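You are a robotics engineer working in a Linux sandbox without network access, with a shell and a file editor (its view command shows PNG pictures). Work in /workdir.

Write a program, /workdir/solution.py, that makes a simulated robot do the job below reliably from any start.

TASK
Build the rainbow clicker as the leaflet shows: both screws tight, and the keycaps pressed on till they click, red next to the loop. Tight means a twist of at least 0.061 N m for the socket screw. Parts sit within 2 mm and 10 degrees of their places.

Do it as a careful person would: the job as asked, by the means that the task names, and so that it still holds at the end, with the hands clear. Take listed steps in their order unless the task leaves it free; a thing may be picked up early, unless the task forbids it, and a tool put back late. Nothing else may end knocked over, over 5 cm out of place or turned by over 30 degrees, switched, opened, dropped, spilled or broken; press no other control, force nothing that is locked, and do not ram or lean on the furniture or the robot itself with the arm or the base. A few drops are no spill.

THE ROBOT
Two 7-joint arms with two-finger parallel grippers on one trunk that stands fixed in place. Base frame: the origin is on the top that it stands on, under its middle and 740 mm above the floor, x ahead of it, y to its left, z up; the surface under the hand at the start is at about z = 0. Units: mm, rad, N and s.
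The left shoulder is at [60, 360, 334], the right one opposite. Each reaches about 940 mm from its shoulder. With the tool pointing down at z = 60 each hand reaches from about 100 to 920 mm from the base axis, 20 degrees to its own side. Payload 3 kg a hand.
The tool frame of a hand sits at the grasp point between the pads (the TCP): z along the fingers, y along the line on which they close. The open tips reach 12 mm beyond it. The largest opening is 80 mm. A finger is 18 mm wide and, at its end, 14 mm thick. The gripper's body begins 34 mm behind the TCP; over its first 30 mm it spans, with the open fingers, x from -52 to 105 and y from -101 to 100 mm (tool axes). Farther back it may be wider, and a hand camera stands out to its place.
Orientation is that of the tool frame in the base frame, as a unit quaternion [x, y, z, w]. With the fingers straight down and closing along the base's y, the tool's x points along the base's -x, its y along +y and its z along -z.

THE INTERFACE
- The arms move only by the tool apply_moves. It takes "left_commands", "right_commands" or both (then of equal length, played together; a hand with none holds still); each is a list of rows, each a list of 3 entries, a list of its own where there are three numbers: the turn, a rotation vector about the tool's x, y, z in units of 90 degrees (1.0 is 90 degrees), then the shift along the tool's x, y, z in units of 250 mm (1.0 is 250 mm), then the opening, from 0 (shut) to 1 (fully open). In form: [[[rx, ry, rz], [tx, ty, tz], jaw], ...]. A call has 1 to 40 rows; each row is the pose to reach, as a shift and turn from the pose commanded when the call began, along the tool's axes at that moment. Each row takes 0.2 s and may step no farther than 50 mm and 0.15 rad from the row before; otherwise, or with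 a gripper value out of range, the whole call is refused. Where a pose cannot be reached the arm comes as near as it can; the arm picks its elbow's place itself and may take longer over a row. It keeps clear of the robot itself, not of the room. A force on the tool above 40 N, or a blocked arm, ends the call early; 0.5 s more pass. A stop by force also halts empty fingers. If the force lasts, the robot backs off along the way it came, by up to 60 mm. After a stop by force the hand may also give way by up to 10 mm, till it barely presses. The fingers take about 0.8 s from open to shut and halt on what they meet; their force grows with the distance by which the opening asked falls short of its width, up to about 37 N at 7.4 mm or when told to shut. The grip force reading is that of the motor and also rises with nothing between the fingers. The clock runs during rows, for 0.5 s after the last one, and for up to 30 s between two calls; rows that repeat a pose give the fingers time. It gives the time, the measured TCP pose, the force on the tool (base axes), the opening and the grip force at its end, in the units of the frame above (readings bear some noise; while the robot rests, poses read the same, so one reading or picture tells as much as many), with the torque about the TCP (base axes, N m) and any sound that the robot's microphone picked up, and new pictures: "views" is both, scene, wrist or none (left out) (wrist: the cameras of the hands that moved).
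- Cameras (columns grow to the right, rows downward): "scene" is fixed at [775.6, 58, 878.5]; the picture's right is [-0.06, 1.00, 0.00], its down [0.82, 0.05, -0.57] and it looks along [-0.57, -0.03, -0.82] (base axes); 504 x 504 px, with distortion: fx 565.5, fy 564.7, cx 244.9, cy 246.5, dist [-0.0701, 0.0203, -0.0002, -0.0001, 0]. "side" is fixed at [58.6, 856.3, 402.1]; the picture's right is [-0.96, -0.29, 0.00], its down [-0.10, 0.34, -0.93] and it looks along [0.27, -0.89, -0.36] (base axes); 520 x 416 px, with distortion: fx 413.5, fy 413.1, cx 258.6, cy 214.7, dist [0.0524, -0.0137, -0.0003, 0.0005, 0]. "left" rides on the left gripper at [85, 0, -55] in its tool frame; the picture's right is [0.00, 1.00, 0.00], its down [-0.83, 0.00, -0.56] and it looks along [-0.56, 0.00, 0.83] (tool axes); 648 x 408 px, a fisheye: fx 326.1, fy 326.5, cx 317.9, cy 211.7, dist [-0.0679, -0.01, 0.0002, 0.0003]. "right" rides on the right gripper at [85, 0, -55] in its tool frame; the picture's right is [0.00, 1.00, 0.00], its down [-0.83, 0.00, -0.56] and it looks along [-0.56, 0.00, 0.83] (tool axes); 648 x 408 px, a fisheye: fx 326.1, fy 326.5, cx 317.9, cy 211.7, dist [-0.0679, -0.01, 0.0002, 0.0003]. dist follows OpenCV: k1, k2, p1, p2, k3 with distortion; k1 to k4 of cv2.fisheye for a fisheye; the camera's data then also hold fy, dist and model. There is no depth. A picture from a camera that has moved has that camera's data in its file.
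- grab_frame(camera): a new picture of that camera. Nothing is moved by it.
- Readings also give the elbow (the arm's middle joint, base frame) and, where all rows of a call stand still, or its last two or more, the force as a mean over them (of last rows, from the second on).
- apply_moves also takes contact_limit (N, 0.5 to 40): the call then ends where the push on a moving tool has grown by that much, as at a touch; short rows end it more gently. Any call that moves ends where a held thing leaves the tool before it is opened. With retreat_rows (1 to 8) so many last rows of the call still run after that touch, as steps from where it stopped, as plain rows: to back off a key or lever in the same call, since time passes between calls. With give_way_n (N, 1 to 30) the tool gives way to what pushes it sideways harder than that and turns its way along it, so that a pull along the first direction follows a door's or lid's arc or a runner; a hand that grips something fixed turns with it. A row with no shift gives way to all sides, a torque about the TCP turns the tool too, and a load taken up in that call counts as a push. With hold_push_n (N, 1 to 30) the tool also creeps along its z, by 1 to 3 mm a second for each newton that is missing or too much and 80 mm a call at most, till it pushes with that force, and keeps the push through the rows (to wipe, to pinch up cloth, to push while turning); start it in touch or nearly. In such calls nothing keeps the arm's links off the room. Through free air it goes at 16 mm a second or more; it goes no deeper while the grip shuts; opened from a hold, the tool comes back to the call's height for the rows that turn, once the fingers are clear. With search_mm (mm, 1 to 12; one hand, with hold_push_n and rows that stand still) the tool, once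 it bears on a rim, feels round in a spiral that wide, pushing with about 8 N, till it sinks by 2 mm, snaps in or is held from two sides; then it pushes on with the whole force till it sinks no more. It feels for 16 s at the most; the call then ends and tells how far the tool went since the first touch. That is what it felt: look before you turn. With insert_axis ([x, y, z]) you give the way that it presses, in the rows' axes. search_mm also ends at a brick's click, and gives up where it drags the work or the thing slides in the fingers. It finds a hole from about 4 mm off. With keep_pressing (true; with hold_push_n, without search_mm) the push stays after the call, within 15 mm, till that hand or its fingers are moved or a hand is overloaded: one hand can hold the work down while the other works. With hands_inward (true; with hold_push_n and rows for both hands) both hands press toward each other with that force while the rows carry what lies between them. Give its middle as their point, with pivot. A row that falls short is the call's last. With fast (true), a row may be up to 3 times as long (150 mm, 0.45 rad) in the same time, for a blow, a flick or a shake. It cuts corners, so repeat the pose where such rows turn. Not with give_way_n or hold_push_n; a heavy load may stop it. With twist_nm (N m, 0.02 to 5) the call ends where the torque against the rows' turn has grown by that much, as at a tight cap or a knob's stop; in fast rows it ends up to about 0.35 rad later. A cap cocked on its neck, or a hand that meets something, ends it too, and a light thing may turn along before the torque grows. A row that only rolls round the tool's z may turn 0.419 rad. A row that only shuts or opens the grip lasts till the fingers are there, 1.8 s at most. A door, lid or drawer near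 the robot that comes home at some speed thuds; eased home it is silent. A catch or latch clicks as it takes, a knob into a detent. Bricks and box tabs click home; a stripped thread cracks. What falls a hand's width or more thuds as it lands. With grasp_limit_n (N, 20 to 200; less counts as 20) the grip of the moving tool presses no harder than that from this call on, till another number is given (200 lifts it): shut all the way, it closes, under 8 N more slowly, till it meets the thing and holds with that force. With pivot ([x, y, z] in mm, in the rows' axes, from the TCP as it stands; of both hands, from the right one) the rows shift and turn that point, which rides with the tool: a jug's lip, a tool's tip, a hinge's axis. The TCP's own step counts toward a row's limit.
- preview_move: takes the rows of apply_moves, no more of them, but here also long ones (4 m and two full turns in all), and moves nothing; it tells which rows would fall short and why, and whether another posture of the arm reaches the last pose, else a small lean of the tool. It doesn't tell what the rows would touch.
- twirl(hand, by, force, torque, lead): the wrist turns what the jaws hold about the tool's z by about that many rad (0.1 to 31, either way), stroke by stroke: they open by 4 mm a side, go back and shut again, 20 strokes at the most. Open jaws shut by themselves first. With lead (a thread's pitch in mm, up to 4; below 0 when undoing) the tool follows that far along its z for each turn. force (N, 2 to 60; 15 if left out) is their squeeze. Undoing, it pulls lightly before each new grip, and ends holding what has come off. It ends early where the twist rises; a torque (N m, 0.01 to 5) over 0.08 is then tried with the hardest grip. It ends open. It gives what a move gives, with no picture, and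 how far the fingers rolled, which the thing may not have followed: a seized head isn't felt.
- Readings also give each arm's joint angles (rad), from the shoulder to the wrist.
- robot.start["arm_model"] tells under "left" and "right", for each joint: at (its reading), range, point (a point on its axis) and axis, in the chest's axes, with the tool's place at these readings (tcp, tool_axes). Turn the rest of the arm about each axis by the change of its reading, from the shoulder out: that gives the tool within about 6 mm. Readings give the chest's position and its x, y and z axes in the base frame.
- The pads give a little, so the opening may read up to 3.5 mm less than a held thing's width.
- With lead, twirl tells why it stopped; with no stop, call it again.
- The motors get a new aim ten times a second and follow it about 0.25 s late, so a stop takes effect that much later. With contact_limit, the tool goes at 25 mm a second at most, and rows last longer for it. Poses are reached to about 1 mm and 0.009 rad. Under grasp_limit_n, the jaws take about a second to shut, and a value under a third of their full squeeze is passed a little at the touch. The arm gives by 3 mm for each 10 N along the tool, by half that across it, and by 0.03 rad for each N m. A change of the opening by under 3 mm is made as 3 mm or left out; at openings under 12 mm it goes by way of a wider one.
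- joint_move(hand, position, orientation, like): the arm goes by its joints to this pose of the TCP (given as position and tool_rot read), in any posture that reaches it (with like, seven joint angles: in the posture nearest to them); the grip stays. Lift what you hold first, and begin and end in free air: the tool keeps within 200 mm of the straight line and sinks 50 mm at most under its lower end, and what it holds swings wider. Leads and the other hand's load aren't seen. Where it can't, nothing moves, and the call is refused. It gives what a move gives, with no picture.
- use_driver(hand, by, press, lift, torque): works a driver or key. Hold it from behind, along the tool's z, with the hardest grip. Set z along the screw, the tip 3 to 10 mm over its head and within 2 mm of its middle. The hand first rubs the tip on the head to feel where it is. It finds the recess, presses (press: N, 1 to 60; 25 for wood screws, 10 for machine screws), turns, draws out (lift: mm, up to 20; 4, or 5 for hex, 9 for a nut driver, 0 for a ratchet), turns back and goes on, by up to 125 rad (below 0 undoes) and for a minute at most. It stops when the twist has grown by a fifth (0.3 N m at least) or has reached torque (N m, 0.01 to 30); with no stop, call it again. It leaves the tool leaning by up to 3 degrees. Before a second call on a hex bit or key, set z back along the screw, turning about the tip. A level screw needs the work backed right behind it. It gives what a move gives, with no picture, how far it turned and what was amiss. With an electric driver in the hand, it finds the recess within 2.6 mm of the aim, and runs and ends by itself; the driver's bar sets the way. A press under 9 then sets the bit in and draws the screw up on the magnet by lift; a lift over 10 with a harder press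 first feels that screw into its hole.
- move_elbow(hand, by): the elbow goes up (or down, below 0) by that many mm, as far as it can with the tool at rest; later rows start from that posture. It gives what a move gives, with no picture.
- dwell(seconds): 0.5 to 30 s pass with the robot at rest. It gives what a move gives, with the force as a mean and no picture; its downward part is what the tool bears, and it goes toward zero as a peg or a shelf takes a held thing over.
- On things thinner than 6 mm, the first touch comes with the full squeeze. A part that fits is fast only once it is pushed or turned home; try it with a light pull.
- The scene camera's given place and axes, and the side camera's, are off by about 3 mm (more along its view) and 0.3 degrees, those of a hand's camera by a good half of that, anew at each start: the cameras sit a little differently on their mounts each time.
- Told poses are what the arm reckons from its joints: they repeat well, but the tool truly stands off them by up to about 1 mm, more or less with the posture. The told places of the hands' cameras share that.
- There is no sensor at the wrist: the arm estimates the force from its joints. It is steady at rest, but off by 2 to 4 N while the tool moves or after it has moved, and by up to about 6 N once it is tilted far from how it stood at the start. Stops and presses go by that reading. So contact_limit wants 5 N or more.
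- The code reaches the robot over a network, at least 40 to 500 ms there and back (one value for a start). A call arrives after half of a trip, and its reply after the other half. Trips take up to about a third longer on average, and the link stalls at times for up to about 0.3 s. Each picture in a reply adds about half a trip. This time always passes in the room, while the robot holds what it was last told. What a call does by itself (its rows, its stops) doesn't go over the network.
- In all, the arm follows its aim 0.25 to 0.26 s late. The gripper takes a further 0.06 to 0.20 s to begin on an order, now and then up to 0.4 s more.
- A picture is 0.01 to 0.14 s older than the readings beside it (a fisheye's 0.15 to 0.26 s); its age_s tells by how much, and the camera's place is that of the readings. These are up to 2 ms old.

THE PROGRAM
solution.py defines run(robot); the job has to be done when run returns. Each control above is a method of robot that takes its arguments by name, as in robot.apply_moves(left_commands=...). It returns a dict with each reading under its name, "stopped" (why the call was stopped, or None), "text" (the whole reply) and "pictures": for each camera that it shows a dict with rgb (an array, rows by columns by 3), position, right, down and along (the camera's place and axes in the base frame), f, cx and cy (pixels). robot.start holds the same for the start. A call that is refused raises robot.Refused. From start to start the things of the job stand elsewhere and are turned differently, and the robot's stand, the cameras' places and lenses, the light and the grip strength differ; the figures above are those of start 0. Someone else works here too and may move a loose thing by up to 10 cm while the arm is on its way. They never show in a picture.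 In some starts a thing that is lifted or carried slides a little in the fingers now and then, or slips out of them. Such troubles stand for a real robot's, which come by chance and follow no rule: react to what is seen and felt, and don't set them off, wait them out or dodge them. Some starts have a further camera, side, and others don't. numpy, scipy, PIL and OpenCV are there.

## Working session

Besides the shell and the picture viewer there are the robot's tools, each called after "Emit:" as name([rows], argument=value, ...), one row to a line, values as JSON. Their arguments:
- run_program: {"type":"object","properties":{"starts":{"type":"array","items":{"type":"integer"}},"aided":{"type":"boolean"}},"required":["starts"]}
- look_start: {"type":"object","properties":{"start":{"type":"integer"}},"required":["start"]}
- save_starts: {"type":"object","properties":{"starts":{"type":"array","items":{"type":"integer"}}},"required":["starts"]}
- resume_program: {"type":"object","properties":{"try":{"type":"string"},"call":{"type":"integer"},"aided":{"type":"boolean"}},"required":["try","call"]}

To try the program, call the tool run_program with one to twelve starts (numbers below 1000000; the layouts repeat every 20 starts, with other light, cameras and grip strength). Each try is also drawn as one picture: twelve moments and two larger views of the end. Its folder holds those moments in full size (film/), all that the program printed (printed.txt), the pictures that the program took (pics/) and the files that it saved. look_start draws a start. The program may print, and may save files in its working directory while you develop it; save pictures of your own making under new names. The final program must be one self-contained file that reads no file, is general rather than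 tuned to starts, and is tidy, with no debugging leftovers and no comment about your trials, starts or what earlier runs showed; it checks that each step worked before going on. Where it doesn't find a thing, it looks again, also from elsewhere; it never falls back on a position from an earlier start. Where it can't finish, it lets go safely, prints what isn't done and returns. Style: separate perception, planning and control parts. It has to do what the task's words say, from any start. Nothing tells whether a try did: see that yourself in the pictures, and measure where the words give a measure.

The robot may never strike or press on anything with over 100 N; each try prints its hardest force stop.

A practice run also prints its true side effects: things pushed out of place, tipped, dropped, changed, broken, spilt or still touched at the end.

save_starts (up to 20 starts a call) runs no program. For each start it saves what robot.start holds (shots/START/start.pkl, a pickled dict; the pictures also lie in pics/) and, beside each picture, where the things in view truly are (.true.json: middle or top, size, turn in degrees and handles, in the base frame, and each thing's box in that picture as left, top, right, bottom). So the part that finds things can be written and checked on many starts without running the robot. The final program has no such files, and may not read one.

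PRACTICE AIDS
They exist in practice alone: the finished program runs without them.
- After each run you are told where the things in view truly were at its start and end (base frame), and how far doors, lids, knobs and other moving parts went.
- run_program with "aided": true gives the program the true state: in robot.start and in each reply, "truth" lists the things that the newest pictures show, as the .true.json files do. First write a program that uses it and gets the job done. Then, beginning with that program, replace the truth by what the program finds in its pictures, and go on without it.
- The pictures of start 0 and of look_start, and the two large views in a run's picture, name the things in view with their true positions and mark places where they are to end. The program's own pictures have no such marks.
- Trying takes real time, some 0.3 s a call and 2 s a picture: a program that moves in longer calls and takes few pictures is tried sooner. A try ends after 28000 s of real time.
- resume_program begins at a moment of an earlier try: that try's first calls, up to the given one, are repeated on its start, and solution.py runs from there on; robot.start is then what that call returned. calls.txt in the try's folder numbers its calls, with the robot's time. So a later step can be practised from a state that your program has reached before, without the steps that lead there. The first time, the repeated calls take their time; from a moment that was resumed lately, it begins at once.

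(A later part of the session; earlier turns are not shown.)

```bash
cd /workdir && cat src/4_planning.py
```

```text
# ======================================================================================
# Planning: the model of the room
# ======================================================================================

BASE = Pose()
SWITCH_FRAMES = lattice([-155, -200, -245], [10, 65], [0])
SCREW_STANDS = lattice([-155, -205], [130], [0])
LITTER, LOW_AIR, OPEN_AIR, SHOULDER_ROOM = 14.0, 130.0, 300.0, 146.0
SIDE = {"left": 1, "right": -1}
OTHER = {"left": "right", "right": "left"}


class Boxes:
    """Several boxes, laid out for quick distance checks."""

    def __init__(self, boxes):
        self.p, self.R = np.array([b.pose.p for b in boxes]), np.array([b.pose.R for b in boxes])
        self.half, self.margin = np.array([b.half for b in boxes]), np.array([b.margin for b in boxes])

    def distances(self, points):
        local = np.einsum("nmi,mij->nmj", points[:, None] - self.p, self.R)
        return norm(np.maximum(np.abs(local) - self.half, 0), axis=2) - self.margin

    def gap(self, body, frame, most=20.0):
        """The least room between these boxes and those of a body in a frame; below 0 if they overlap."""
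        centres = frame(body.p)
        near = self.distances(centres) - (norm(body.half, axis=1) + body.margin)[:, None] < most
        theirs, mine = np.nonzero(near)
        if not len(mine):
            return most
        pairs = [(centres[theirs], frame.R @ body.R[theirs], body.half[theirs]),
                 (self.p[mine], self.R[mine], self.half[mine])]
        nearest = [centres[theirs]]
        for p, R, half in pairs[::-1] * 2:
            local = np.clip(np.einsum("ni,nij->nj", nearest[-1] - p, R), -half, half)
            nearest.append(p + np.einsum("nij,nj->ni", R, local))
        first, second = (R.transpose(0, 2, 1) for _, R, _ in pairs)
        axes = unit(np.hstack([first, second, (nearest[-1] - nearest[-2])[:, None],
                               cross(first[:, :, None], second[:, None]).reshape(-1, 9, 3)]) + 1e-7)
        apart = np.abs(np.einsum("nki,ni->nk", axes, pairs[0][0] - pairs[1][0]))
        for _, R, half in pairs:
            apart -= (np.abs(axes @ R) * half[:, None]).sum(2)
        return min(most, (apart.max(1) - body.margin[theirs] - self.margin[mine]).min())


class World:
    """What is known to stand where."""

    def __init__(self, kit, leaflet, cloths):
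        self.kit, self.first_kit, self.case, self.parts = kit, kit, kit.shifted(UP * CASE_HEIGHT), []
        self.table = kit.p[2] - MAT_THICKNESS
        self.base_plates = [Box(BASE, (-104, 262 * side, -20), (155, 458 * side, 0)) for side in (-1, 1)]
        stand = (0, -LEAFLET_WIDTH / 2, 0), (150, LEAFLET_WIDTH / 2, LEAFLET_HEIGHT)
        self.cloths, self.sheet, self.scenery = cloths, Box(leaflet, *stand, -4), cloths + [Box(leaflet, *stand, 6)]
        self.robot = [Box(BASE, (-22, -22, -20), (22, 22, 25), 32), Box(BASE, (-120, -25, 40), (68, 25, 107), 6),
                      Box(Pose(UP * 107, leaning(np.pi, 17 * DEG)), (0, 0, 0), (0, 0, 700), 26)]
        for side in (-1, 1):
            self.robot += [Box(BASE, (60, 360 * side, 0), (60, 360 * side, 340), 68),
                           Box(BASE, (-95, 265 * side, 0), (60, 455 * side, 40))]
        self.move_kit(kit)

    def move_kit(self, kit):
        """Puts the mat, with all that is on it, somewhere else."""
        for part in self.parts:
            if self.floors[1].distance(part.pose.p) < 16:
                part.pose = kit @ self.kit.inverse @ part.pose
        self.kit, self.holder = kit, kit @ Pose(HOLDER_PLACE)
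        self.floors = [Box(BASE, (-2000, -2000, -500), (2000, 2000, self.table)), Box(kit, *MAT)]
        self.fixtures = ([Box(kit, at - (11, 11, 0), at + (11, 11, 2.5), 0.5) for at in SWITCH_FRAMES]
                         + [Box(kit, at - (5, 5, 0), at + (5, 5, 9), 1.4) for at in SCREW_STANDS]
                         + [Box(kit, (x - 4, 65, 0), (x + 4, 115, 9), 0.5) for x in (-52, 52)]
                         + [Box(kit, (x - 8, -10, 0), (x + 8, 10, CASE_HEIGHT)) for x in (-112, 112)]
                         + [Box(kit, (-255, -58, -1), (-165, -38, 0)), Box(kit, (-64, -25, 0), (64, 25, 9), 0.5),
                            Box(self.holder, (-11, -11, 0), (11, 11, HOLDER_HEIGHT), 1)])

    def move_case(self, case):
        """Takes note of a new measurement of the case; if that is well off, the mat has slid."""
        if apart(case, self.kit) > 3:
            self.move_kit(case.shifted(-UP * CASE_HEIGHT))
        self.case = case
        for part in self.parts:
            if part.seat:
                part.pose = case @ part.seat

    def make_room(self, place):
        """Draws the boxes round the cloths, which are generous, back from a place where a part is seen to lie."""
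        for box in self.cloths:
            local = box.pose.inverse(place)[:2]
            overlaps = box.half[:2] + 15 - np.abs(local)
            axis = overlaps.argmin()
            cut = np.clip(overlaps[axis], 0, box.half[axis]) / 2 * np.eye(3)[axis]
            box.pose, box.half = box.pose @ Pose(-np.sign(local[axis]) * cut), box.half - cut

    @property
    def drift(self):
        """How far the mat's middle or the screwdriver's holder is from where it first was."""
        points = [np.mean(MAT, 0), HOLDER_PLACE]
        return norm(self.kit(points) - self.first_kit(points), axis=1).max()

    @property
    def surface(self):
        """How far the top of the clicker's body, as built so far, lies above that of the case."""
        return PLATE_SEAT * len(self.seated(TOP_PLATE))

    @property
    def body(self):
        return Box(self.case, (-104, -19, -CASE_HEIGHT), (104, 19, self.surface))

    def loose(self, kind):
        return [part for part in self.parts if part.kind is kind and part.seat is None and part.held is None]

    def seated(self, kind, x=None):
        return [part for part in self.parts if part.kind is kind and part.seat and x in (None, part.seat.p[0])]

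    def neighbours(self, part):
        """The other small loose parts that lie close to a part."""
        return [other for kind in STOCK for other in self.loose(kind)
                if other is not part and norm(other.place - part.place) < 55]

    def beyond_mat(self, points, way):
        """Whether some places lie beyond the mat's far edge by no more than that way."""
        (left, _, bottom), (right, far, _) = MAT
        return Box(self.kit, (left - 10, far, bottom), (right + 10, far + way, 30)).distance(points) < 1

    def floor(self, points):
        """The height of the table, the mat, the clicker or the loose top plate at some places."""
        height = np.full(np.shape(points)[:-1], self.table)
        plates = [TOP_PLATE.boxes(plate.pose)[0] for plate in self.loose(TOP_PLATE) if plate.measured]
        for box in [*self.floors[1:], self.body, *plates]:
            over = (np.abs(box.pose.inverse(points))[..., :2] < box.half[:2]).all(-1)
            height = np.where(over, np.maximum(height, box.pose.p[2] + box.half[2]), height)
        return height

    def blinds(self, kind, paint, tight=False):
        """Boxes round the known things that could pass for a part by this paint; if tight, none round the cloths."""
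        boxes = self.robot + ([self.sheet] if tight else self.scenery)
        if paint not in PAINTS:
            boxes += self.fixtures + ([] if self.surface else [self.body])
        alike = next((group for group in LOOKALIKES if paint in group), [paint])
        for part in self.parts:
            if part.held or (part.kind is TOP_PLATE and (tight or part.seat)):
                continue
            if part.seat or (part.kind is not kind and (part.kind.width > kind.width or kind is DRIVER)):
                solids = zip(part.kind.boxes(part.pose, 1 if part.measured else 3), part.kind.shape.solids)
                boxes += [box for box, (own, _) in solids if own in alike or paint not in PAINTS]
        return boxes

    def mouths(self, place, reach):
        """The openings near a place that a part could sink into: empty pockets and the windows of the loose plate."""
        mouths = [self.case([x, 0, 0]) for x in POCKETS if not self.seated(SWITCH, x)]
        mouths += [plate.pose([x, 0, 0]) for plate in self.loose(TOP_PLATE) for x in POCKETS]
        return [mouth for mouth in mouths if norm((mouth - place)[:2]) < reach]

    def swallows(self, kind, pose):
        corners = pose(kind.middle + 0.85 * (kind.corners - kind.middle))
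        return (corners[:, 2] < self.floor(corners) - 0.5).any()

    def bears(self, kind, pose, floor):
        """Whether a part can lie in this pose on a floor of that height."""
        return abs(self.floor(pose(kind.middle)) - floor) < 0.1 and not self.swallows(kind, pose)

    def props(self, kind, pose):
        """Whether a part in this pose is caught in an opening, or touches two things that could hold it up."""
        middle = pose(kind.middle)
        if any(-1 < middle[2] - mouth[2] < 9 for mouth in self.mouths(middle, 8)):
            return True
        others = [part for part in self.parts if part.kind is kind and norm(part.place - middle) < 8]
        body = Boxes(kind.boxes(BASE))
        near = [box for box in self.floors + self.obstacles(others) if box.distance(pose(kind.corners)).min() < 20]
        return sum(Boxes([box]).gap(body, pose) < 1.5 for box in near) >= 2 and not self.swallows(kind, pose)

    def uneven(self, place):
        """Whether there is a step or a fixture near a place that a part could lean on."""
        heights = self.floor(place + ring(16, 0))
        return np.ptp(heights) > 1.5 or any(box.distance(place) < 16 for box in self.fixtures + self.scenery)

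    def obstacles(self, but=()):
        """Boxes round all that stands on the table. A screwdriver not seen elsewhere is taken to be at home."""
        boxes = self.scenery + self.robot + self.fixtures + [self.body]
        if not any(part.kind is DRIVER and (part.held or part.measured) for part in [*self.parts, *but]):
            boxes += DRIVER.boxes(self.holder, 4)
        for part in self.parts:
            if part.held is None and part not in but:
                boxes += part.kind.boxes(part.pose, 0.3 if part.seat else 1 if part.measured else 4)
        return boxes

    def hidden(self, eye, points, boxes=None):
        return np.any([box.hides(eye, points) for box in boxes or self.scenery + self.robot], 0)


# ======================================================================================
# Planning: arms and routes
# ======================================================================================

# The middles of the camera and of the palm's ends and centre.
HAND_POINTS = np.array([(77, 0, -76), (0, -58, -76), (0, 0, -76), (0, 58, -76)])
# Short and long moves of the shoulder and the elbow in all directions.
JOINT_STEPS = np.vstack([size * unit(lattice(*[(-1, 0, 1)] * 4, [0], [0], [0])) for size in (0.12, 0.3, 0.6, 1.0)])


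class Chain:
    """The joints of one arm."""

    def __init__(self, model, chest):
        self.zero = np.array(model["at"])
        self.low, self.high = np.array(model["range"]).T
        self.points, self.axes = chest(model["point"]), unit(model["axis"] @ chest.R.T)
        self.tool = chest @ Pose(model["tcp"], turn(turn_vector(np.transpose(model["tool_axes"]))))

    def forward(self, joints):
        """The tool's pose, and a point and the direction of each joint's axis."""
        R, p, points, axes = np.eye(3), np.zeros(3), [], []
        for point, axis, angle in zip(self.points, self.axes, joints - self.zero):
            points.append(R @ point + p)
            axes.append(R @ axis)
            R = R @ turn(axis * angle)
            p = points[-1] - R @ point
        return Pose(p, R) @ self.tool, np.array(points), np.array(axes)

    def spare(self, joints):
        """How far the joint that is nearest to a limit stands from it."""
        return np.minimum(joints - self.low, self.high - joints).min()

    def height(self, joints):
        """How high the hand is, or the room that the wrist needs below it."""
        tool, points, _ = self.forward(joints)
        return min(tool.p[2], points[4, 2] - 160)

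    def fold_gap(self, joints):
        """How far the wrist and the hand are from where the robot stops them short of their own shoulder."""
        tool, points, axes = self.forward(joints)
        wrist = [tool(-240 * UP), points[4] + 57 * axes[5], points[4] - 95 * axes[5]]
        offsets = np.vstack([*wrist, tool(HAND_POINTS)]) - points[1]
        return norm(offsets - np.outer(np.clip(offsets @ axes[1], -83, 83), axes[1]), axis=1).min() - 120

    def strain(self, joints):
        """How awkward a posture is: a twisted or straight wrist, a stretched or folded arm, a joint near its limit."""
        return (25 * ramp(abs(joints[4]), 0.6, 1.6) + 12 * ramp(abs(joints[5]), 0.4, 0.1) + 4 * abs(joints[2])
                + 30 * ramp(joints[3], 2.1, 0.8) + 40 * ramp(self.fold_gap(joints), 30, 0)
                + np.interp(self.spare(joints), (0.03, 0.12, 0.3), (45, 6, 0)))

    def swivel(self, joints):
        """How far the elbow stands out of the upright plane through the shoulder and the wrist."""
        _, points, _ = self.forward(joints)
        return abs((points[3] - points[0]) @ unit(cross(UP, points[4] - points[0])))

    def solve(self, target, joints, steps=8, easing=0):
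        """Joints near the given ones that reach the target, or None.

        In the first `easing` steps the elbow also moves to keep joints off their limits.
        """
        for step in range(steps):
            tool, points, axes = self.forward(joints)
            error = np.r_[(target.p - tool.p) / 300, cv2.Rodrigues(target.R @ tool.R.T)[0][:, 0]]
            if step >= easing and norm(error) < 2e-3:
                return joints
            jacobian = np.vstack([cross(axes, tool.p - points).T / 300, axes.T])
            inverse = jacobian.T @ np.linalg.inv(jacobian @ jacobian.T + 1e-3 * np.eye(6))
            change = inverse @ error
            if step < easing:
                wish = ramp(joints - self.low, 0.5, 0) - ramp(self.high - joints, 0.5, 0)
                wish[2] -= 0.3 * joints[2]
                change += 0.4 * (wish - inverse @ (jacobian @ wish))
            joints = np.clip(joints + change / max(1, norm(change) / 0.6), self.low - 0.04, self.high + 0.04)
        return None

    def follow(self, poses, joints):
        """The joints along a run of close poses, or None if one of them comes to a limit."""
        track, least = [], min(0.03, self.spare(joints) - 0.02)
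        for pose in poses:
            reached = self.solve(pose, joints)
            if reached is None or self.spare(reached) < least or np.abs(reached - joints).max() > 0.6:
                return None
            track.append(joints := reached)
        return track

    def postures(self, target):
        """Ways to reach a pose: with the wrist behind the hand and, near the shoulder, beyond it."""
        out = target([0, 0, -207]) - self.points[0]
        if norm(out) > 805:
            return
        aim = np.arctan2(out[1], out[0]) * np.sign(self.axes[0, 2])
        wrists = [(0.0, 0.6)] + ([(2.5, -0.3), (-2.5, -0.3), (1.4, 0.3), (-1.4, 0.3)] if norm(out[:2]) < 320 else [])
        for roll, bend in wrists:
            seed = np.array([aim, 0.2, 0.0, 2.5, roll, bend, -0.8])
            tool, _, axes = self.forward(seed)
            spin = turn_vector(target.R @ tool.R.T @ turn(swing(target.R[:, 2], tool.R[:, 2])))
            seed[6] += spin @ target.R[:, 2] * (axes[6] @ tool.R[:, 2])
            joints = self.solve(target, seed, steps=24, easing=16)
            if joints is not None and self.spare(joints) > 0.04:
                yield joints

    def balls(self, joints):
        """Centres and radii of balls that cover the arm from the hand to the shoulder."""
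        tool, points, _ = self.forward(joints)
        centres = np.vstack([tool([[0, 0, -135], [0, 0, -205]]), np.linspace(points[4], points[3], 6),
                             np.linspace(points[2], points[1], 4)])
        return centres, np.r_[55, 60, 65, [75] * 9]


@lru_cache(maxsize=None)
def hand_body(opening, kind=None, held=None):
    """The boxes of a hand, and of the part that it holds, in the tool's frame."""
    camera = Pose(CAMERA_PLACE, turn([0, -34 * DEG, 0]))
    return Boxes(finger_boxes(BASE, opening) + (kind.boxes(held) if kind else []) + [
        palm_box(BASE), Box(BASE, (-32, -101, -110), (32, 101, -60), 1),
        Box(BASE, (-52, -25, -79), (-27, 25, -45), 0.5), Box(BASE, (20, -12, -100), (88, 12, -68), 1),
        Box(camera, (-8, -14, -25), (19.5, 14, -3), 1)])


@lru_cache(maxsize=None)
def hand_outline(opening):
    """The outermost points of the fingers, the camera, the palm and the block behind it."""
    return np.vstack([box.points() for box in finger_boxes(BASE, opening)] + [
        lattice([109], [-12, 0, 12], [-69]), lattice([96], [-12, 0, 12], [-50]),
        lattice([-11, 11], [-100, 100], [-38, -104]), lattice([-22, 22], np.linspace(-93, 93, 9), [-48, -104]),
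        lattice([-52], [-18, 18], [-45, -100, -151])])


def from_base(points):
    """The level way from the axis of the nearer arm's base to some points."""
    return (points - np.where(points[..., 1:2] > 0, [65.7, 353.6, 0], [65.7, -353.6, 0])) * [1, 1, 0]


def base_gap(tool, opening=24):
    """How far a hand is from where the robot stops it short of an arm's base."""
    points = tool(hand_outline(round(opening)))
    radii = np.interp(points[:, 2], (22, 33, 146, 160, 200), (83, 97, 97, 88, 78))
    return (norm(from_base(points), axis=1) - radii).min()


def between(start, end, long_way=False, reach=45.0, twist=0.14):
    """Close poses from one tool pose up to another. The long way turns round the other way."""
    leans = [swing(-UP, pose.R[:, 2]) for pose in (start, end)]
    first, last = (turn(-lean) @ pose.R for lean, pose in zip(leans, (start, end)))
    yaw = Pose(R=last @ first.T).yaw
    yaw -= long_way * np.copysign(2 * np.pi, yaw)
    count = int(max(norm(end.p - start.p) / reach, (abs(yaw) + norm(leans[1] - leans[0])) / twist)) + 1
    return [Pose(start.p + (end.p - start.p) * share,
                 turn(leans[0] + (leans[1] - leans[0]) * share) @ turn(UP * yaw * share) @ first)
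            for share in np.arange(1, count + 1) / count]


def raised(pose, height):
    return pose.shifted(UP * max(0.0, height - pose.p[2]))


def inward(pose, way):
    """A pose moved toward the middle of the table, by that much at most."""
    shift = ([400, 0, 0] - pose.p) * [1, 1, 0]
    return pose.shifted(shift * min(1, way / (norm(shift) + 1e-9)))


def parking(hand):
    return Pose([380, 540 * SIDE[hand], 430], tool_axes(0))


@dataclass(eq=False)
class Option:
    """One way to do something: a hand goes to the first of the poses, then on through the others."""
    cost: float
    hand: str
    poses: list
    opening: float = None


@dataclass(eq=False)
class Route:
    """Legs of close poses, then postures that the arm goes to by its joints."""
    legs: list
    postures: tuple = ()


class Planner:
    """Finds ways for one arm through the world while the other is parked."""

    def __init__(self, chains, world):
        self.chains, self.world = chains, world
        self.parked, self.usual = {}, {hand: next(chain.postures(parking(hand))) for hand, chain in chains.items()}
        for hand, chain in chains.items():
            centres, radii = chain.balls(self.usual[hand])
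            self.parked[hand] = [Box(BASE, c, c, r) for c, r in zip(centres, [*radii[:-1], SHOULDER_ROOM])]
            self.parked[hand] += [Box(BASE, centres[-1], centres[-1] - UP * 180, 84),
                                  Box(parking(hand), (-52, -101, -110), (113, 101, 12), 10)]

    def room(self, hand, but=(), litter=0.0):
        """What is in a hand's way, with the floors raised by the height of `litter` that nobody has seen."""
        floors = [box.moved(Pose(UP * litter)) for box in self.world.floors]
        return Boxes(floors + self.world.obstacles(but) + self.parked[OTHER[hand]])

    def track(self, hand, poses, joints, room, leeway=0.0):
        """The joints along a run of close poses, if the arm's links get through it freely."""
        track = min(map(base_gap, poses)) > min(0, base_gap(poses[0])) - 1 and self.chains[hand].follow(poses, joints)
        if track and all(self.link_gap(hand, step, room) >= leeway for step in track):
            return track
        return None

    def link_gap(self, hand, joints, room):
        centres, radii = self.chains[hand].balls(joints)
        return min(self.chains[hand].fold_gap(joints), *(room.distances(centres[:7]).min(1) - radii[:7]))

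    @staticmethod
    def clears(poses, ends, body, room):
        """Whether a hand keeps its distance along some poses. Near the ends, as much as it has there will do."""
        ends = [(end.p, room.gap(body, end) - 0.5) for end in ends]
        return all(room.gap(body, pose, 10) >= min(10, *(gap + 0.1 * norm(pose.p - end) for end, gap in ends))
                   for pose in poses)

    @staticmethod
    def onward(poses):
        return [poses[0]] + [p for a, b in zip(poses, poses[1:]) for p in between(a, b, twist=0.3)]

    def postures(self, hand, poses):
        """The postures from which an arm can go through the poses."""
        if min(map(base_gap, poses)) < 1.5:
            return
        room = self.room(hand)
        for joints in self.chains[hand].postures(poses[0]):
            if self.track(hand, self.onward(poses), joints, room) is not None:
                yield joints

    def detours(self, hand, start, goal):
        """Corners of ways from the start to the goal, lowest first."""
        yield []
        lowest = max(start.p[2], goal.p[2])
        heights = [lowest + 1] + [h for h in (100, 160, 240, 340, 430) if h > lowest + 20]
        for height in heights:
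            yield [raised(start, height), raised(goal, height)]
        for height in [h for h in heights if h > 150]:
            ends = [raised(inward(pose, 100), height) for pose in (start, goal)]
            yield ends
            for axes in (goal.R, start.R, tool_axes(0)):
                yield [ends[0], Pose([400, 100 * SIDE[hand], height], axes), ends[1]]

    def trace(self, hand, stops, joints, body, room, long_way=False, posture=None):
        """The legs between some stops and the joints at the last, if the arm gets there freely and near a posture."""
        spans = [(a, b, long_way and index == max(0, len(stops) - 3))
                 for index, (a, b) in enumerate(zip(stops, stops[1:]))]
        path = stops[:1] + [pose for span in spans for pose in between(*span, twist=0.3)]
        track = self.track(hand, path, joints, room, min(0, self.link_gap(hand, joints, room)) - 3)
        if not track or (posture is not None and np.abs(track[-1] - posture)[3:].max() > 1.1):
            return None
        poses = (pose for span in spans for pose in between(*span, reach=15))
        if not self.clears(poses, (stops[0], stops[-1]), body, room):
            return None
        return [between(*span) for span in spans], track[-1]

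    def passable(self, hand, postures, body, room):
        """Whether an arm gets freely from each of some postures to the next by its joints."""
        steps = np.vstack([np.linspace(a, b, int(np.abs(b - a)[:6].max() / 0.06) + 8)
                           for a, b in zip(postures, postures[1:])])
        leeway = min(0, self.link_gap(hand, steps[0], room)) - 3
        poses = (self.chains[hand].forward(step)[0] for step in steps)
        return (self.clears(poses, [next(poses)], body, room)
                and all(self.link_gap(hand, step, room) > leeway for step in steps[::-2]))

    def routes(self, option, posture, start, joints, body):
        """Free routes to an option's first pose, from which the arm can go on through the others."""
        hand, goal = option.hand, option.poses[0]
        room = self.room(hand, litter=LITTER)
        for corners, long_way in itertools.product(self.detours(hand, start, goal), (False, True)):
            way = self.trace(hand, [start, *corners, goal], joints, body, room, long_way, posture)
            if way and self.track(hand, self.onward(option.poses), way[1], self.room(hand), -3):
                yield Route(way[0])

    def unfolding(self, hand, joints, body, room, height):
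        """Postures from a given one on that gain height and room, up to one with the hand at a height; or None."""
        chain, postures = self.chains[hand], [joints]

        def gain(posture):
            return (min(chain.height(posture), height) + 2 * min(chain.fold_gap(posture), 60)
                    - 20 * norm(posture - postures[-1]))

        least = min(0.01, chain.spare(joints))
        while chain.height(last := postures[-1]) < height - 30:
            steps = sorted((step for step in last + JOINT_STEPS if chain.spare(step) >= least), key=gain)[:-60:-1]
            postures.append(next((step for step in steps if self.passable(hand, [last, step], body, room)), None))
            if postures[-1] is None or len(postures) > 5:
                return None
        return postures

    def ascents(self, hand, pose, joints, body, room, air):
        """Routes up to a height. Where a straight lift falls short, the arm unfolds for the rest."""
        tops = [raised(inward(pose, way), air) for way in (0, 160)]
        lifts = [pose.shifted(UP * rise) for rise in (100, 60, 25)] + [pose @ Pose(-UP * 80), pose]
        for corner in tops + lifts:
            way = self.trace(hand, [pose, corner], joints, body, room)
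            for height in (air, 1.4 * air) if way else ():
                postures = self.unfolding(hand, way[1], body, room, height)
                if postures:
                    yield Route(way[0], postures)

    def changes(self, option, posture, start, joints, body):
        """Routes that rise into the air and come down in the posture for the option's first pose; with a load, low.

        Near the shoulder the wrist has no room to turn over, so these also lead by way of the parking place.
        """
        hand = option.hand
        room, loaded = self.room(hand, litter=LITTER), any(part.held for part in self.world.parts)
        for air in [LOW_AIR] * loaded + [OPEN_AIR]:
            detours = [[]] + [[self.usual[hand]]] * (air == OPEN_AIR)
            falls = list(itertools.islice(self.ascents(hand, option.poses[0], posture, body, room, air), 4))
            for rise in self.ascents(hand, start, joints, body, room, air) if falls else ():
                for detour, fall in itertools.product(detours, falls):
                    if self.passable(hand, [rise.postures[-1], *detour, fall.postures[-1]], body, room):
                        yield Route(rise.legs, rise.postures[1:] + detour + fall.postures[::-1])
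                        break
```

```bash
cd /workdir && sed -n 212,253p runs/068_start360/calls.txt | tr '\n' '|'; echo; cat src/7_job.py
```

```text
212 378.5 s apply_moves|213 379.6 s apply_moves|214 380.9 s preview_move|215 383.9 s apply_moves|216 384.9 s apply_moves|217 385.8 s preview_move|218 389.6 s apply_moves|219 390.7 s apply_moves|220 392.9 s preview_move|221 394.8 s apply_moves|222 396.7 s joint_move|223 398.7 s joint_move|224 400.7 s joint_move|225 402.6 s joint_move|226 404.7 s joint_move|227 405.0 s preview_move|228 406.1 s apply_moves|229 407.2 s apply_moves|230 408.5 s apply_moves|231 410.8 s apply_moves|232 412.1 s apply_moves|233 413.5 s apply_moves|234 414.3 s preview_move|235 415.5 s apply_moves|236 417.4 s joint_move|237 419.1 s joint_move|238 420.1 s apply_moves|239 421.4 s apply_moves|240 422.6 s apply_moves|241 428.8 s preview_move|242 429.9 s apply_moves|243 431.4 s joint_move|244 433.5 s joint_move|245 435.5 s joint_move|246 437.5 s joint_move|247 439.4 s joint_move|248 439.8 s preview_move|249 440.9 s apply_moves|250 441.3 s preview_move|251 445.1 s apply_moves|252 446.1 s apply_moves|253 446.9 s preview_move|
# ======================================================================================
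# The job: finding things
# ======================================================================================

# Camera places (for the left hand) and tilts from which the whole table is seen.
SURVEY = [(400, 400, 380, 34), (270, 300, 370, 42), (270, 150, 370, 48), (400, 110, 380, 32)]
# The hand's yaws and tilts for seeing the case from all round.
KIT_LOOKS = np.array([(0, 0), (-80, 10), (0, 40), (90, 0), (170, 10)]) * DEG
# How much more than convincing the fit of a dull part has to be as long as there are other places to look.
CAUTION = 0.07


class Scout:
    """Takes the cameras round the table and keeps the model of the room up to date."""

    def __init__(self, robot):
        self.arms = {hand: Arm(robot, hand) for hand in HANDS}
        chest = Pose(robot.start["chest position"], turn(turn_vector(np.transpose(robot.start["chest axes"]))))
        self.chains = {hand: Chain(robot.start["arm_model"][hand], chest) for hand in HANDS}
        self.world = self.handling = self.pilot = self.loop_side = None
        self.first_views, self.dead_ends, self.near_misses, self.surveys = [], [], [], 0
        self.shaken = False  # whether the mat may have slid

    def survey_poses(self, hand, stray=False):
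        """The poses of a survey. Stray ones look from somewhat elsewhere each time."""
        aside = stray * leaning(2.4 * self.surveys)[:, 0]
        for x, y, z, tilt in SURVEY:
            axes = tool_axes(0.3 * aside[1], tilt * DEG)
            yield Pose([x, y * SIDE[hand], z] + 30 * aside - axes @ CAMERA_PLACE, axes)

    def first_survey(self):
        for arm in self.arms.values():
            above = raised(arm.pose, 345)
            arm.follow([between(arm.pose, above), between(above, parking(arm.hand))])
        self.first_views = []
        for hand in ("left", "right"):
            for pose in self.survey_poses(hand, self.surveys > 0):
                self.arms[hand].move(pose)
                self.first_views.append(self.arms[hand].look())
            if hand == "left":
                self.arms[hand].move(parking(hand))
        self.surveys += 1
        return list(self.first_views)

    def survey(self, stray):
        views = []
        for hand in sorted(HANDS, key=lambda hand: hand != self.pilot.active):
            for pose in self.survey_poses(hand, stray):
                with suppress(NoWay):
                    views.append(self.view([Option(0, hand, [pose], 80.0)], "the table"))
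        self.surveys += 1
        return views

    def view(self, options, what):
        _, arm = self.pilot.take(options, f"see {what}")
        view = arm.look()
        if arm.load:
            view.cover(arm.load.kind.boxes(view.tool @ arm.load.held, 2))
        return view

    def kit_views(self, hand, looks):
        views = []
        for yaw, tilt in looks:
            with suppress(NoWay):
                views.append(self.view(self.handling.overviews(hand, -SIDE[hand] * yaw, tilt), "the kit"))
        return views

    def balance(self, views, points):
        """Takes each camera's colour cast, as some grey places show it, out of these views and all later ones."""
        for hand, arm in self.arms.items():
            own = [view for view in views if view.hand == hand]
            arm.gains = arm.gains * white_balance(own, points)
            for view in own:
                arm.corrected(view)

    def fit_kit(self, views, plate, case, height_slack):
        """Measures the kit and the cameras; gives the kit's frame and the top plate's pose."""
        (plate, case), mounts = calibrate(views, [PLATE, case_shape()], [plate, case], height_slack)
        kit = Pose([*case.p[:2], (case.p[2] - CASE_HEIGHT + plate.p[2] - PLATE_REST[2]) / 2], leaning(case.yaw))
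        for hand, arm in self.arms.items():
            arm.mount = mounts[hand]
        self.balance(views, kit(MAT_POINTS))
        return kit, Pose([*plate.p[:2], kit.p[2] + PLATE_REST[2]], plate.R)

    def furnish(self, world, plate, views, active):
        """Takes up a new model of the room, with the parts that the views show."""
        world.parts = [Part(TOP_PLATE, plate, measured=True, flat=True)]
        planner = Planner(self.chains, world)
        self.world, self.handling, self.pilot = world, Handling(planner), Pilot(self.arms, planner, active)
        for kind in STOCK:
            self.note(kind, sightings(views, kind, world))

    def feel_case(self, hand):
        """How much higher than it looks a hand feels the top of the case to be."""
        option, arm = self.pilot.take(self.handling.touches(self.world.case.p, [hand], 12.0), "touch the case")
        arm.settle(option.poses[1].shifted(UP * 3), tolerance=1)
        arm.press(6)
        error = arm.lowest - self.world.case.p[2]
        arm.nudge(UP * 25)
        return error

    def learn_table(self):
        views = self.first_survey()
        if spot_plate(views, 18) is None:
            self.balance(views, BASE_FRONTS)
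        plate = spot_plate(views, 18)
        if plate is None:
            raise Setback("cannot find the kit")
        plate = search(views, PLATE, [plate], lattice(*[np.arange(-4, 5)] * 2, np.arange(-8, 9, 2)))[0]
        kit, plate = self.fit_kit(views, plate, plate @ Pose(UP * CASE_HEIGHT - PLATE_REST), 50)
        scenery = find_leaflet(views, kit), find_cloths(views, kit)
        self.furnish(World(kit, *scenery), plate, views, "right")
        for hand in ("right", "left"):
            views += self.kit_views(hand, KIT_LOOKS)
        kit, plate = self.fit_kit(views, plate, self.world.case, 50)
        self.world.move_kit(kit)
        self.world.move_case(kit.shifted(UP * CASE_HEIGHT))
        errors = []
        for hand in ("left", "right"):
            with suppress(NoWay):
                errors.append(self.feel_case(hand))
        rise = UP * np.mean([error for error in errors if abs(error) < 2.8] or [0])
        kit, plate = self.fit_kit(views, plate.shifted(rise), self.world.case.shifted(rise), 0.02)
        self.furnish(World(kit, *scenery), plate, views, self.pilot.active)
        self.loop_side = loop_side(views, self.world.case)

    def trust(self, kind, place):
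        """What is left of the trust in a place after the times that no such part was to be had there."""
        return 0.6 ** sum(other is kind and norm(place - at) < 20 for other, at in self.dead_ends)

    def note(self, kind, seen):
        """Takes the likeliest of the sightings and of the known loose parts of a kind as its parts."""
        parts = self.world.loose(kind)
        for place, backing in seen:
            if all(norm((place - part.place)[:2]) > 14 for part in parts):
                parts.append(Part(kind, kind.posed(place, np.eye(3)), backing * self.trust(kind, place)))
        others = [part for part in self.world.parts if part not in parts]
        missing = STOCK.get(kind, 1) - sum(part.kind is kind for part in others)
        spare = 2 if missing and kind in (SWITCH, SCREW) else 0
        self.world.parts = others + sorted(parts, key=lambda part: -part.backing)[:missing + spare]

    def leads(self, kind):
        """Sightings to follow up, with less and less caution: those noted, then near misses and fresh surveys."""
        yield [], CAUTION
        for stray, caution in ((False, CAUTION), (True, CAUTION / 2), (True, 0)):
            if again := [(place, 1.2) for other, place in self.near_misses if other is kind]:
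                yield again, caution
            views = self.survey(stray)
            yield sightings(views, kind, self.world, tight=True, before=self.first_views), caution
            yield sightings(views, kind, self.world, tight=stray), caution

    def locate(self, kind):
        """Finds a loose part of a kind and measures how it lies. The screwdriver is first looked for in its holder."""
        for seen, caution in self.leads(kind):
            if kind is DRIVER and not any(part.flat for part in self.world.loose(kind)):
                self.world.parts.append(Part(kind, self.world.holder, 3.0, flat=True))
            for _ in range(3 if seen else 6):
                if seen:
                    self.note(kind, seen)
                part = max(self.world.loose(kind), key=lambda part: part.backing, default=None)
                if part and self.examine(part, caution):
                    self.note(kind, [])
                    return part
        raise Lost(f"cannot find the {kind.name}")

    def examine(self, part, caution=CAUTION):
        """Looks at a part from close by. If it is not there, notes what is to be seen round about."""
        kind, place, views = part.kind, part.place, []
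        near = [mouth + UP * 3 for mouth in self.world.mouths(place, 20) if kind is SWITCH]
        enough = kind.convincing + (0 if kind in CAPS else caution)
        while len(views) < 4:
            views.append(self.view(self.handling.looks(place, views, [part]), f"the {kind.name}"))
            if len(views) < (2 if kind.faces else 3):
                continue
            (pose, score), flat = refit(views, kind, part.pose) if part.flat else (None, 0), True
            if score > enough:
                break
            seen = sightings(views[-2:], kind, self.world, place, 70, tight=True)
            near = [at for at, _ in seen if norm((at - place)[:2]) < 30] or near
            if near:
                pose, score, flat = fit_part(views, kind, min(near, key=lambda at: norm(at - place)), self.world)
            if score < kind.convincing / 2 or (flat and score > kind.convincing + 0.1):
                break
        known = self.world.seated(kind) + [other for other in self.world.loose(kind) if other.measured]
        if score > enough and all(other is part or norm(pose(kind.middle) - other.place) > 6 for other in known):
            part.backing = part.backing if part.measured else max(part.backing, 1.0)
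            part.pose, part.flat, part.measured = pose, flat, True
            self.near_misses = [miss for miss in self.near_misses if norm(miss[1] - part.place) > 20]
            self.world.make_room(part.place)
            return True
        if kind.convincing < score <= enough:
            self.near_misses.append((kind, pose(kind.middle)))
        self.dead_ends.append((kind, place))
        self.handling.failures += [view.tool for view in views]
        self.world.parts.remove(part)
        seen = sightings(views[-2:], kind, self.world, place, 140, tight=kind not in CAPS)
        self.note(kind, [(at, min(0.8, 1.7 * part.backing) * backing) for at, backing in seen if backing > 0.35])
        return False

    def examine_neighbours(self, part):
        """Measures the parts round a part that are known only roughly; tells whether there were any."""
        rough = [other for other in self.world.neighbours(part) if not other.measured]
        for other in rough:
            if other in self.world.parts:
                with suppress(NoWay):
                    self.examine(other)
        return bool(rough)
```

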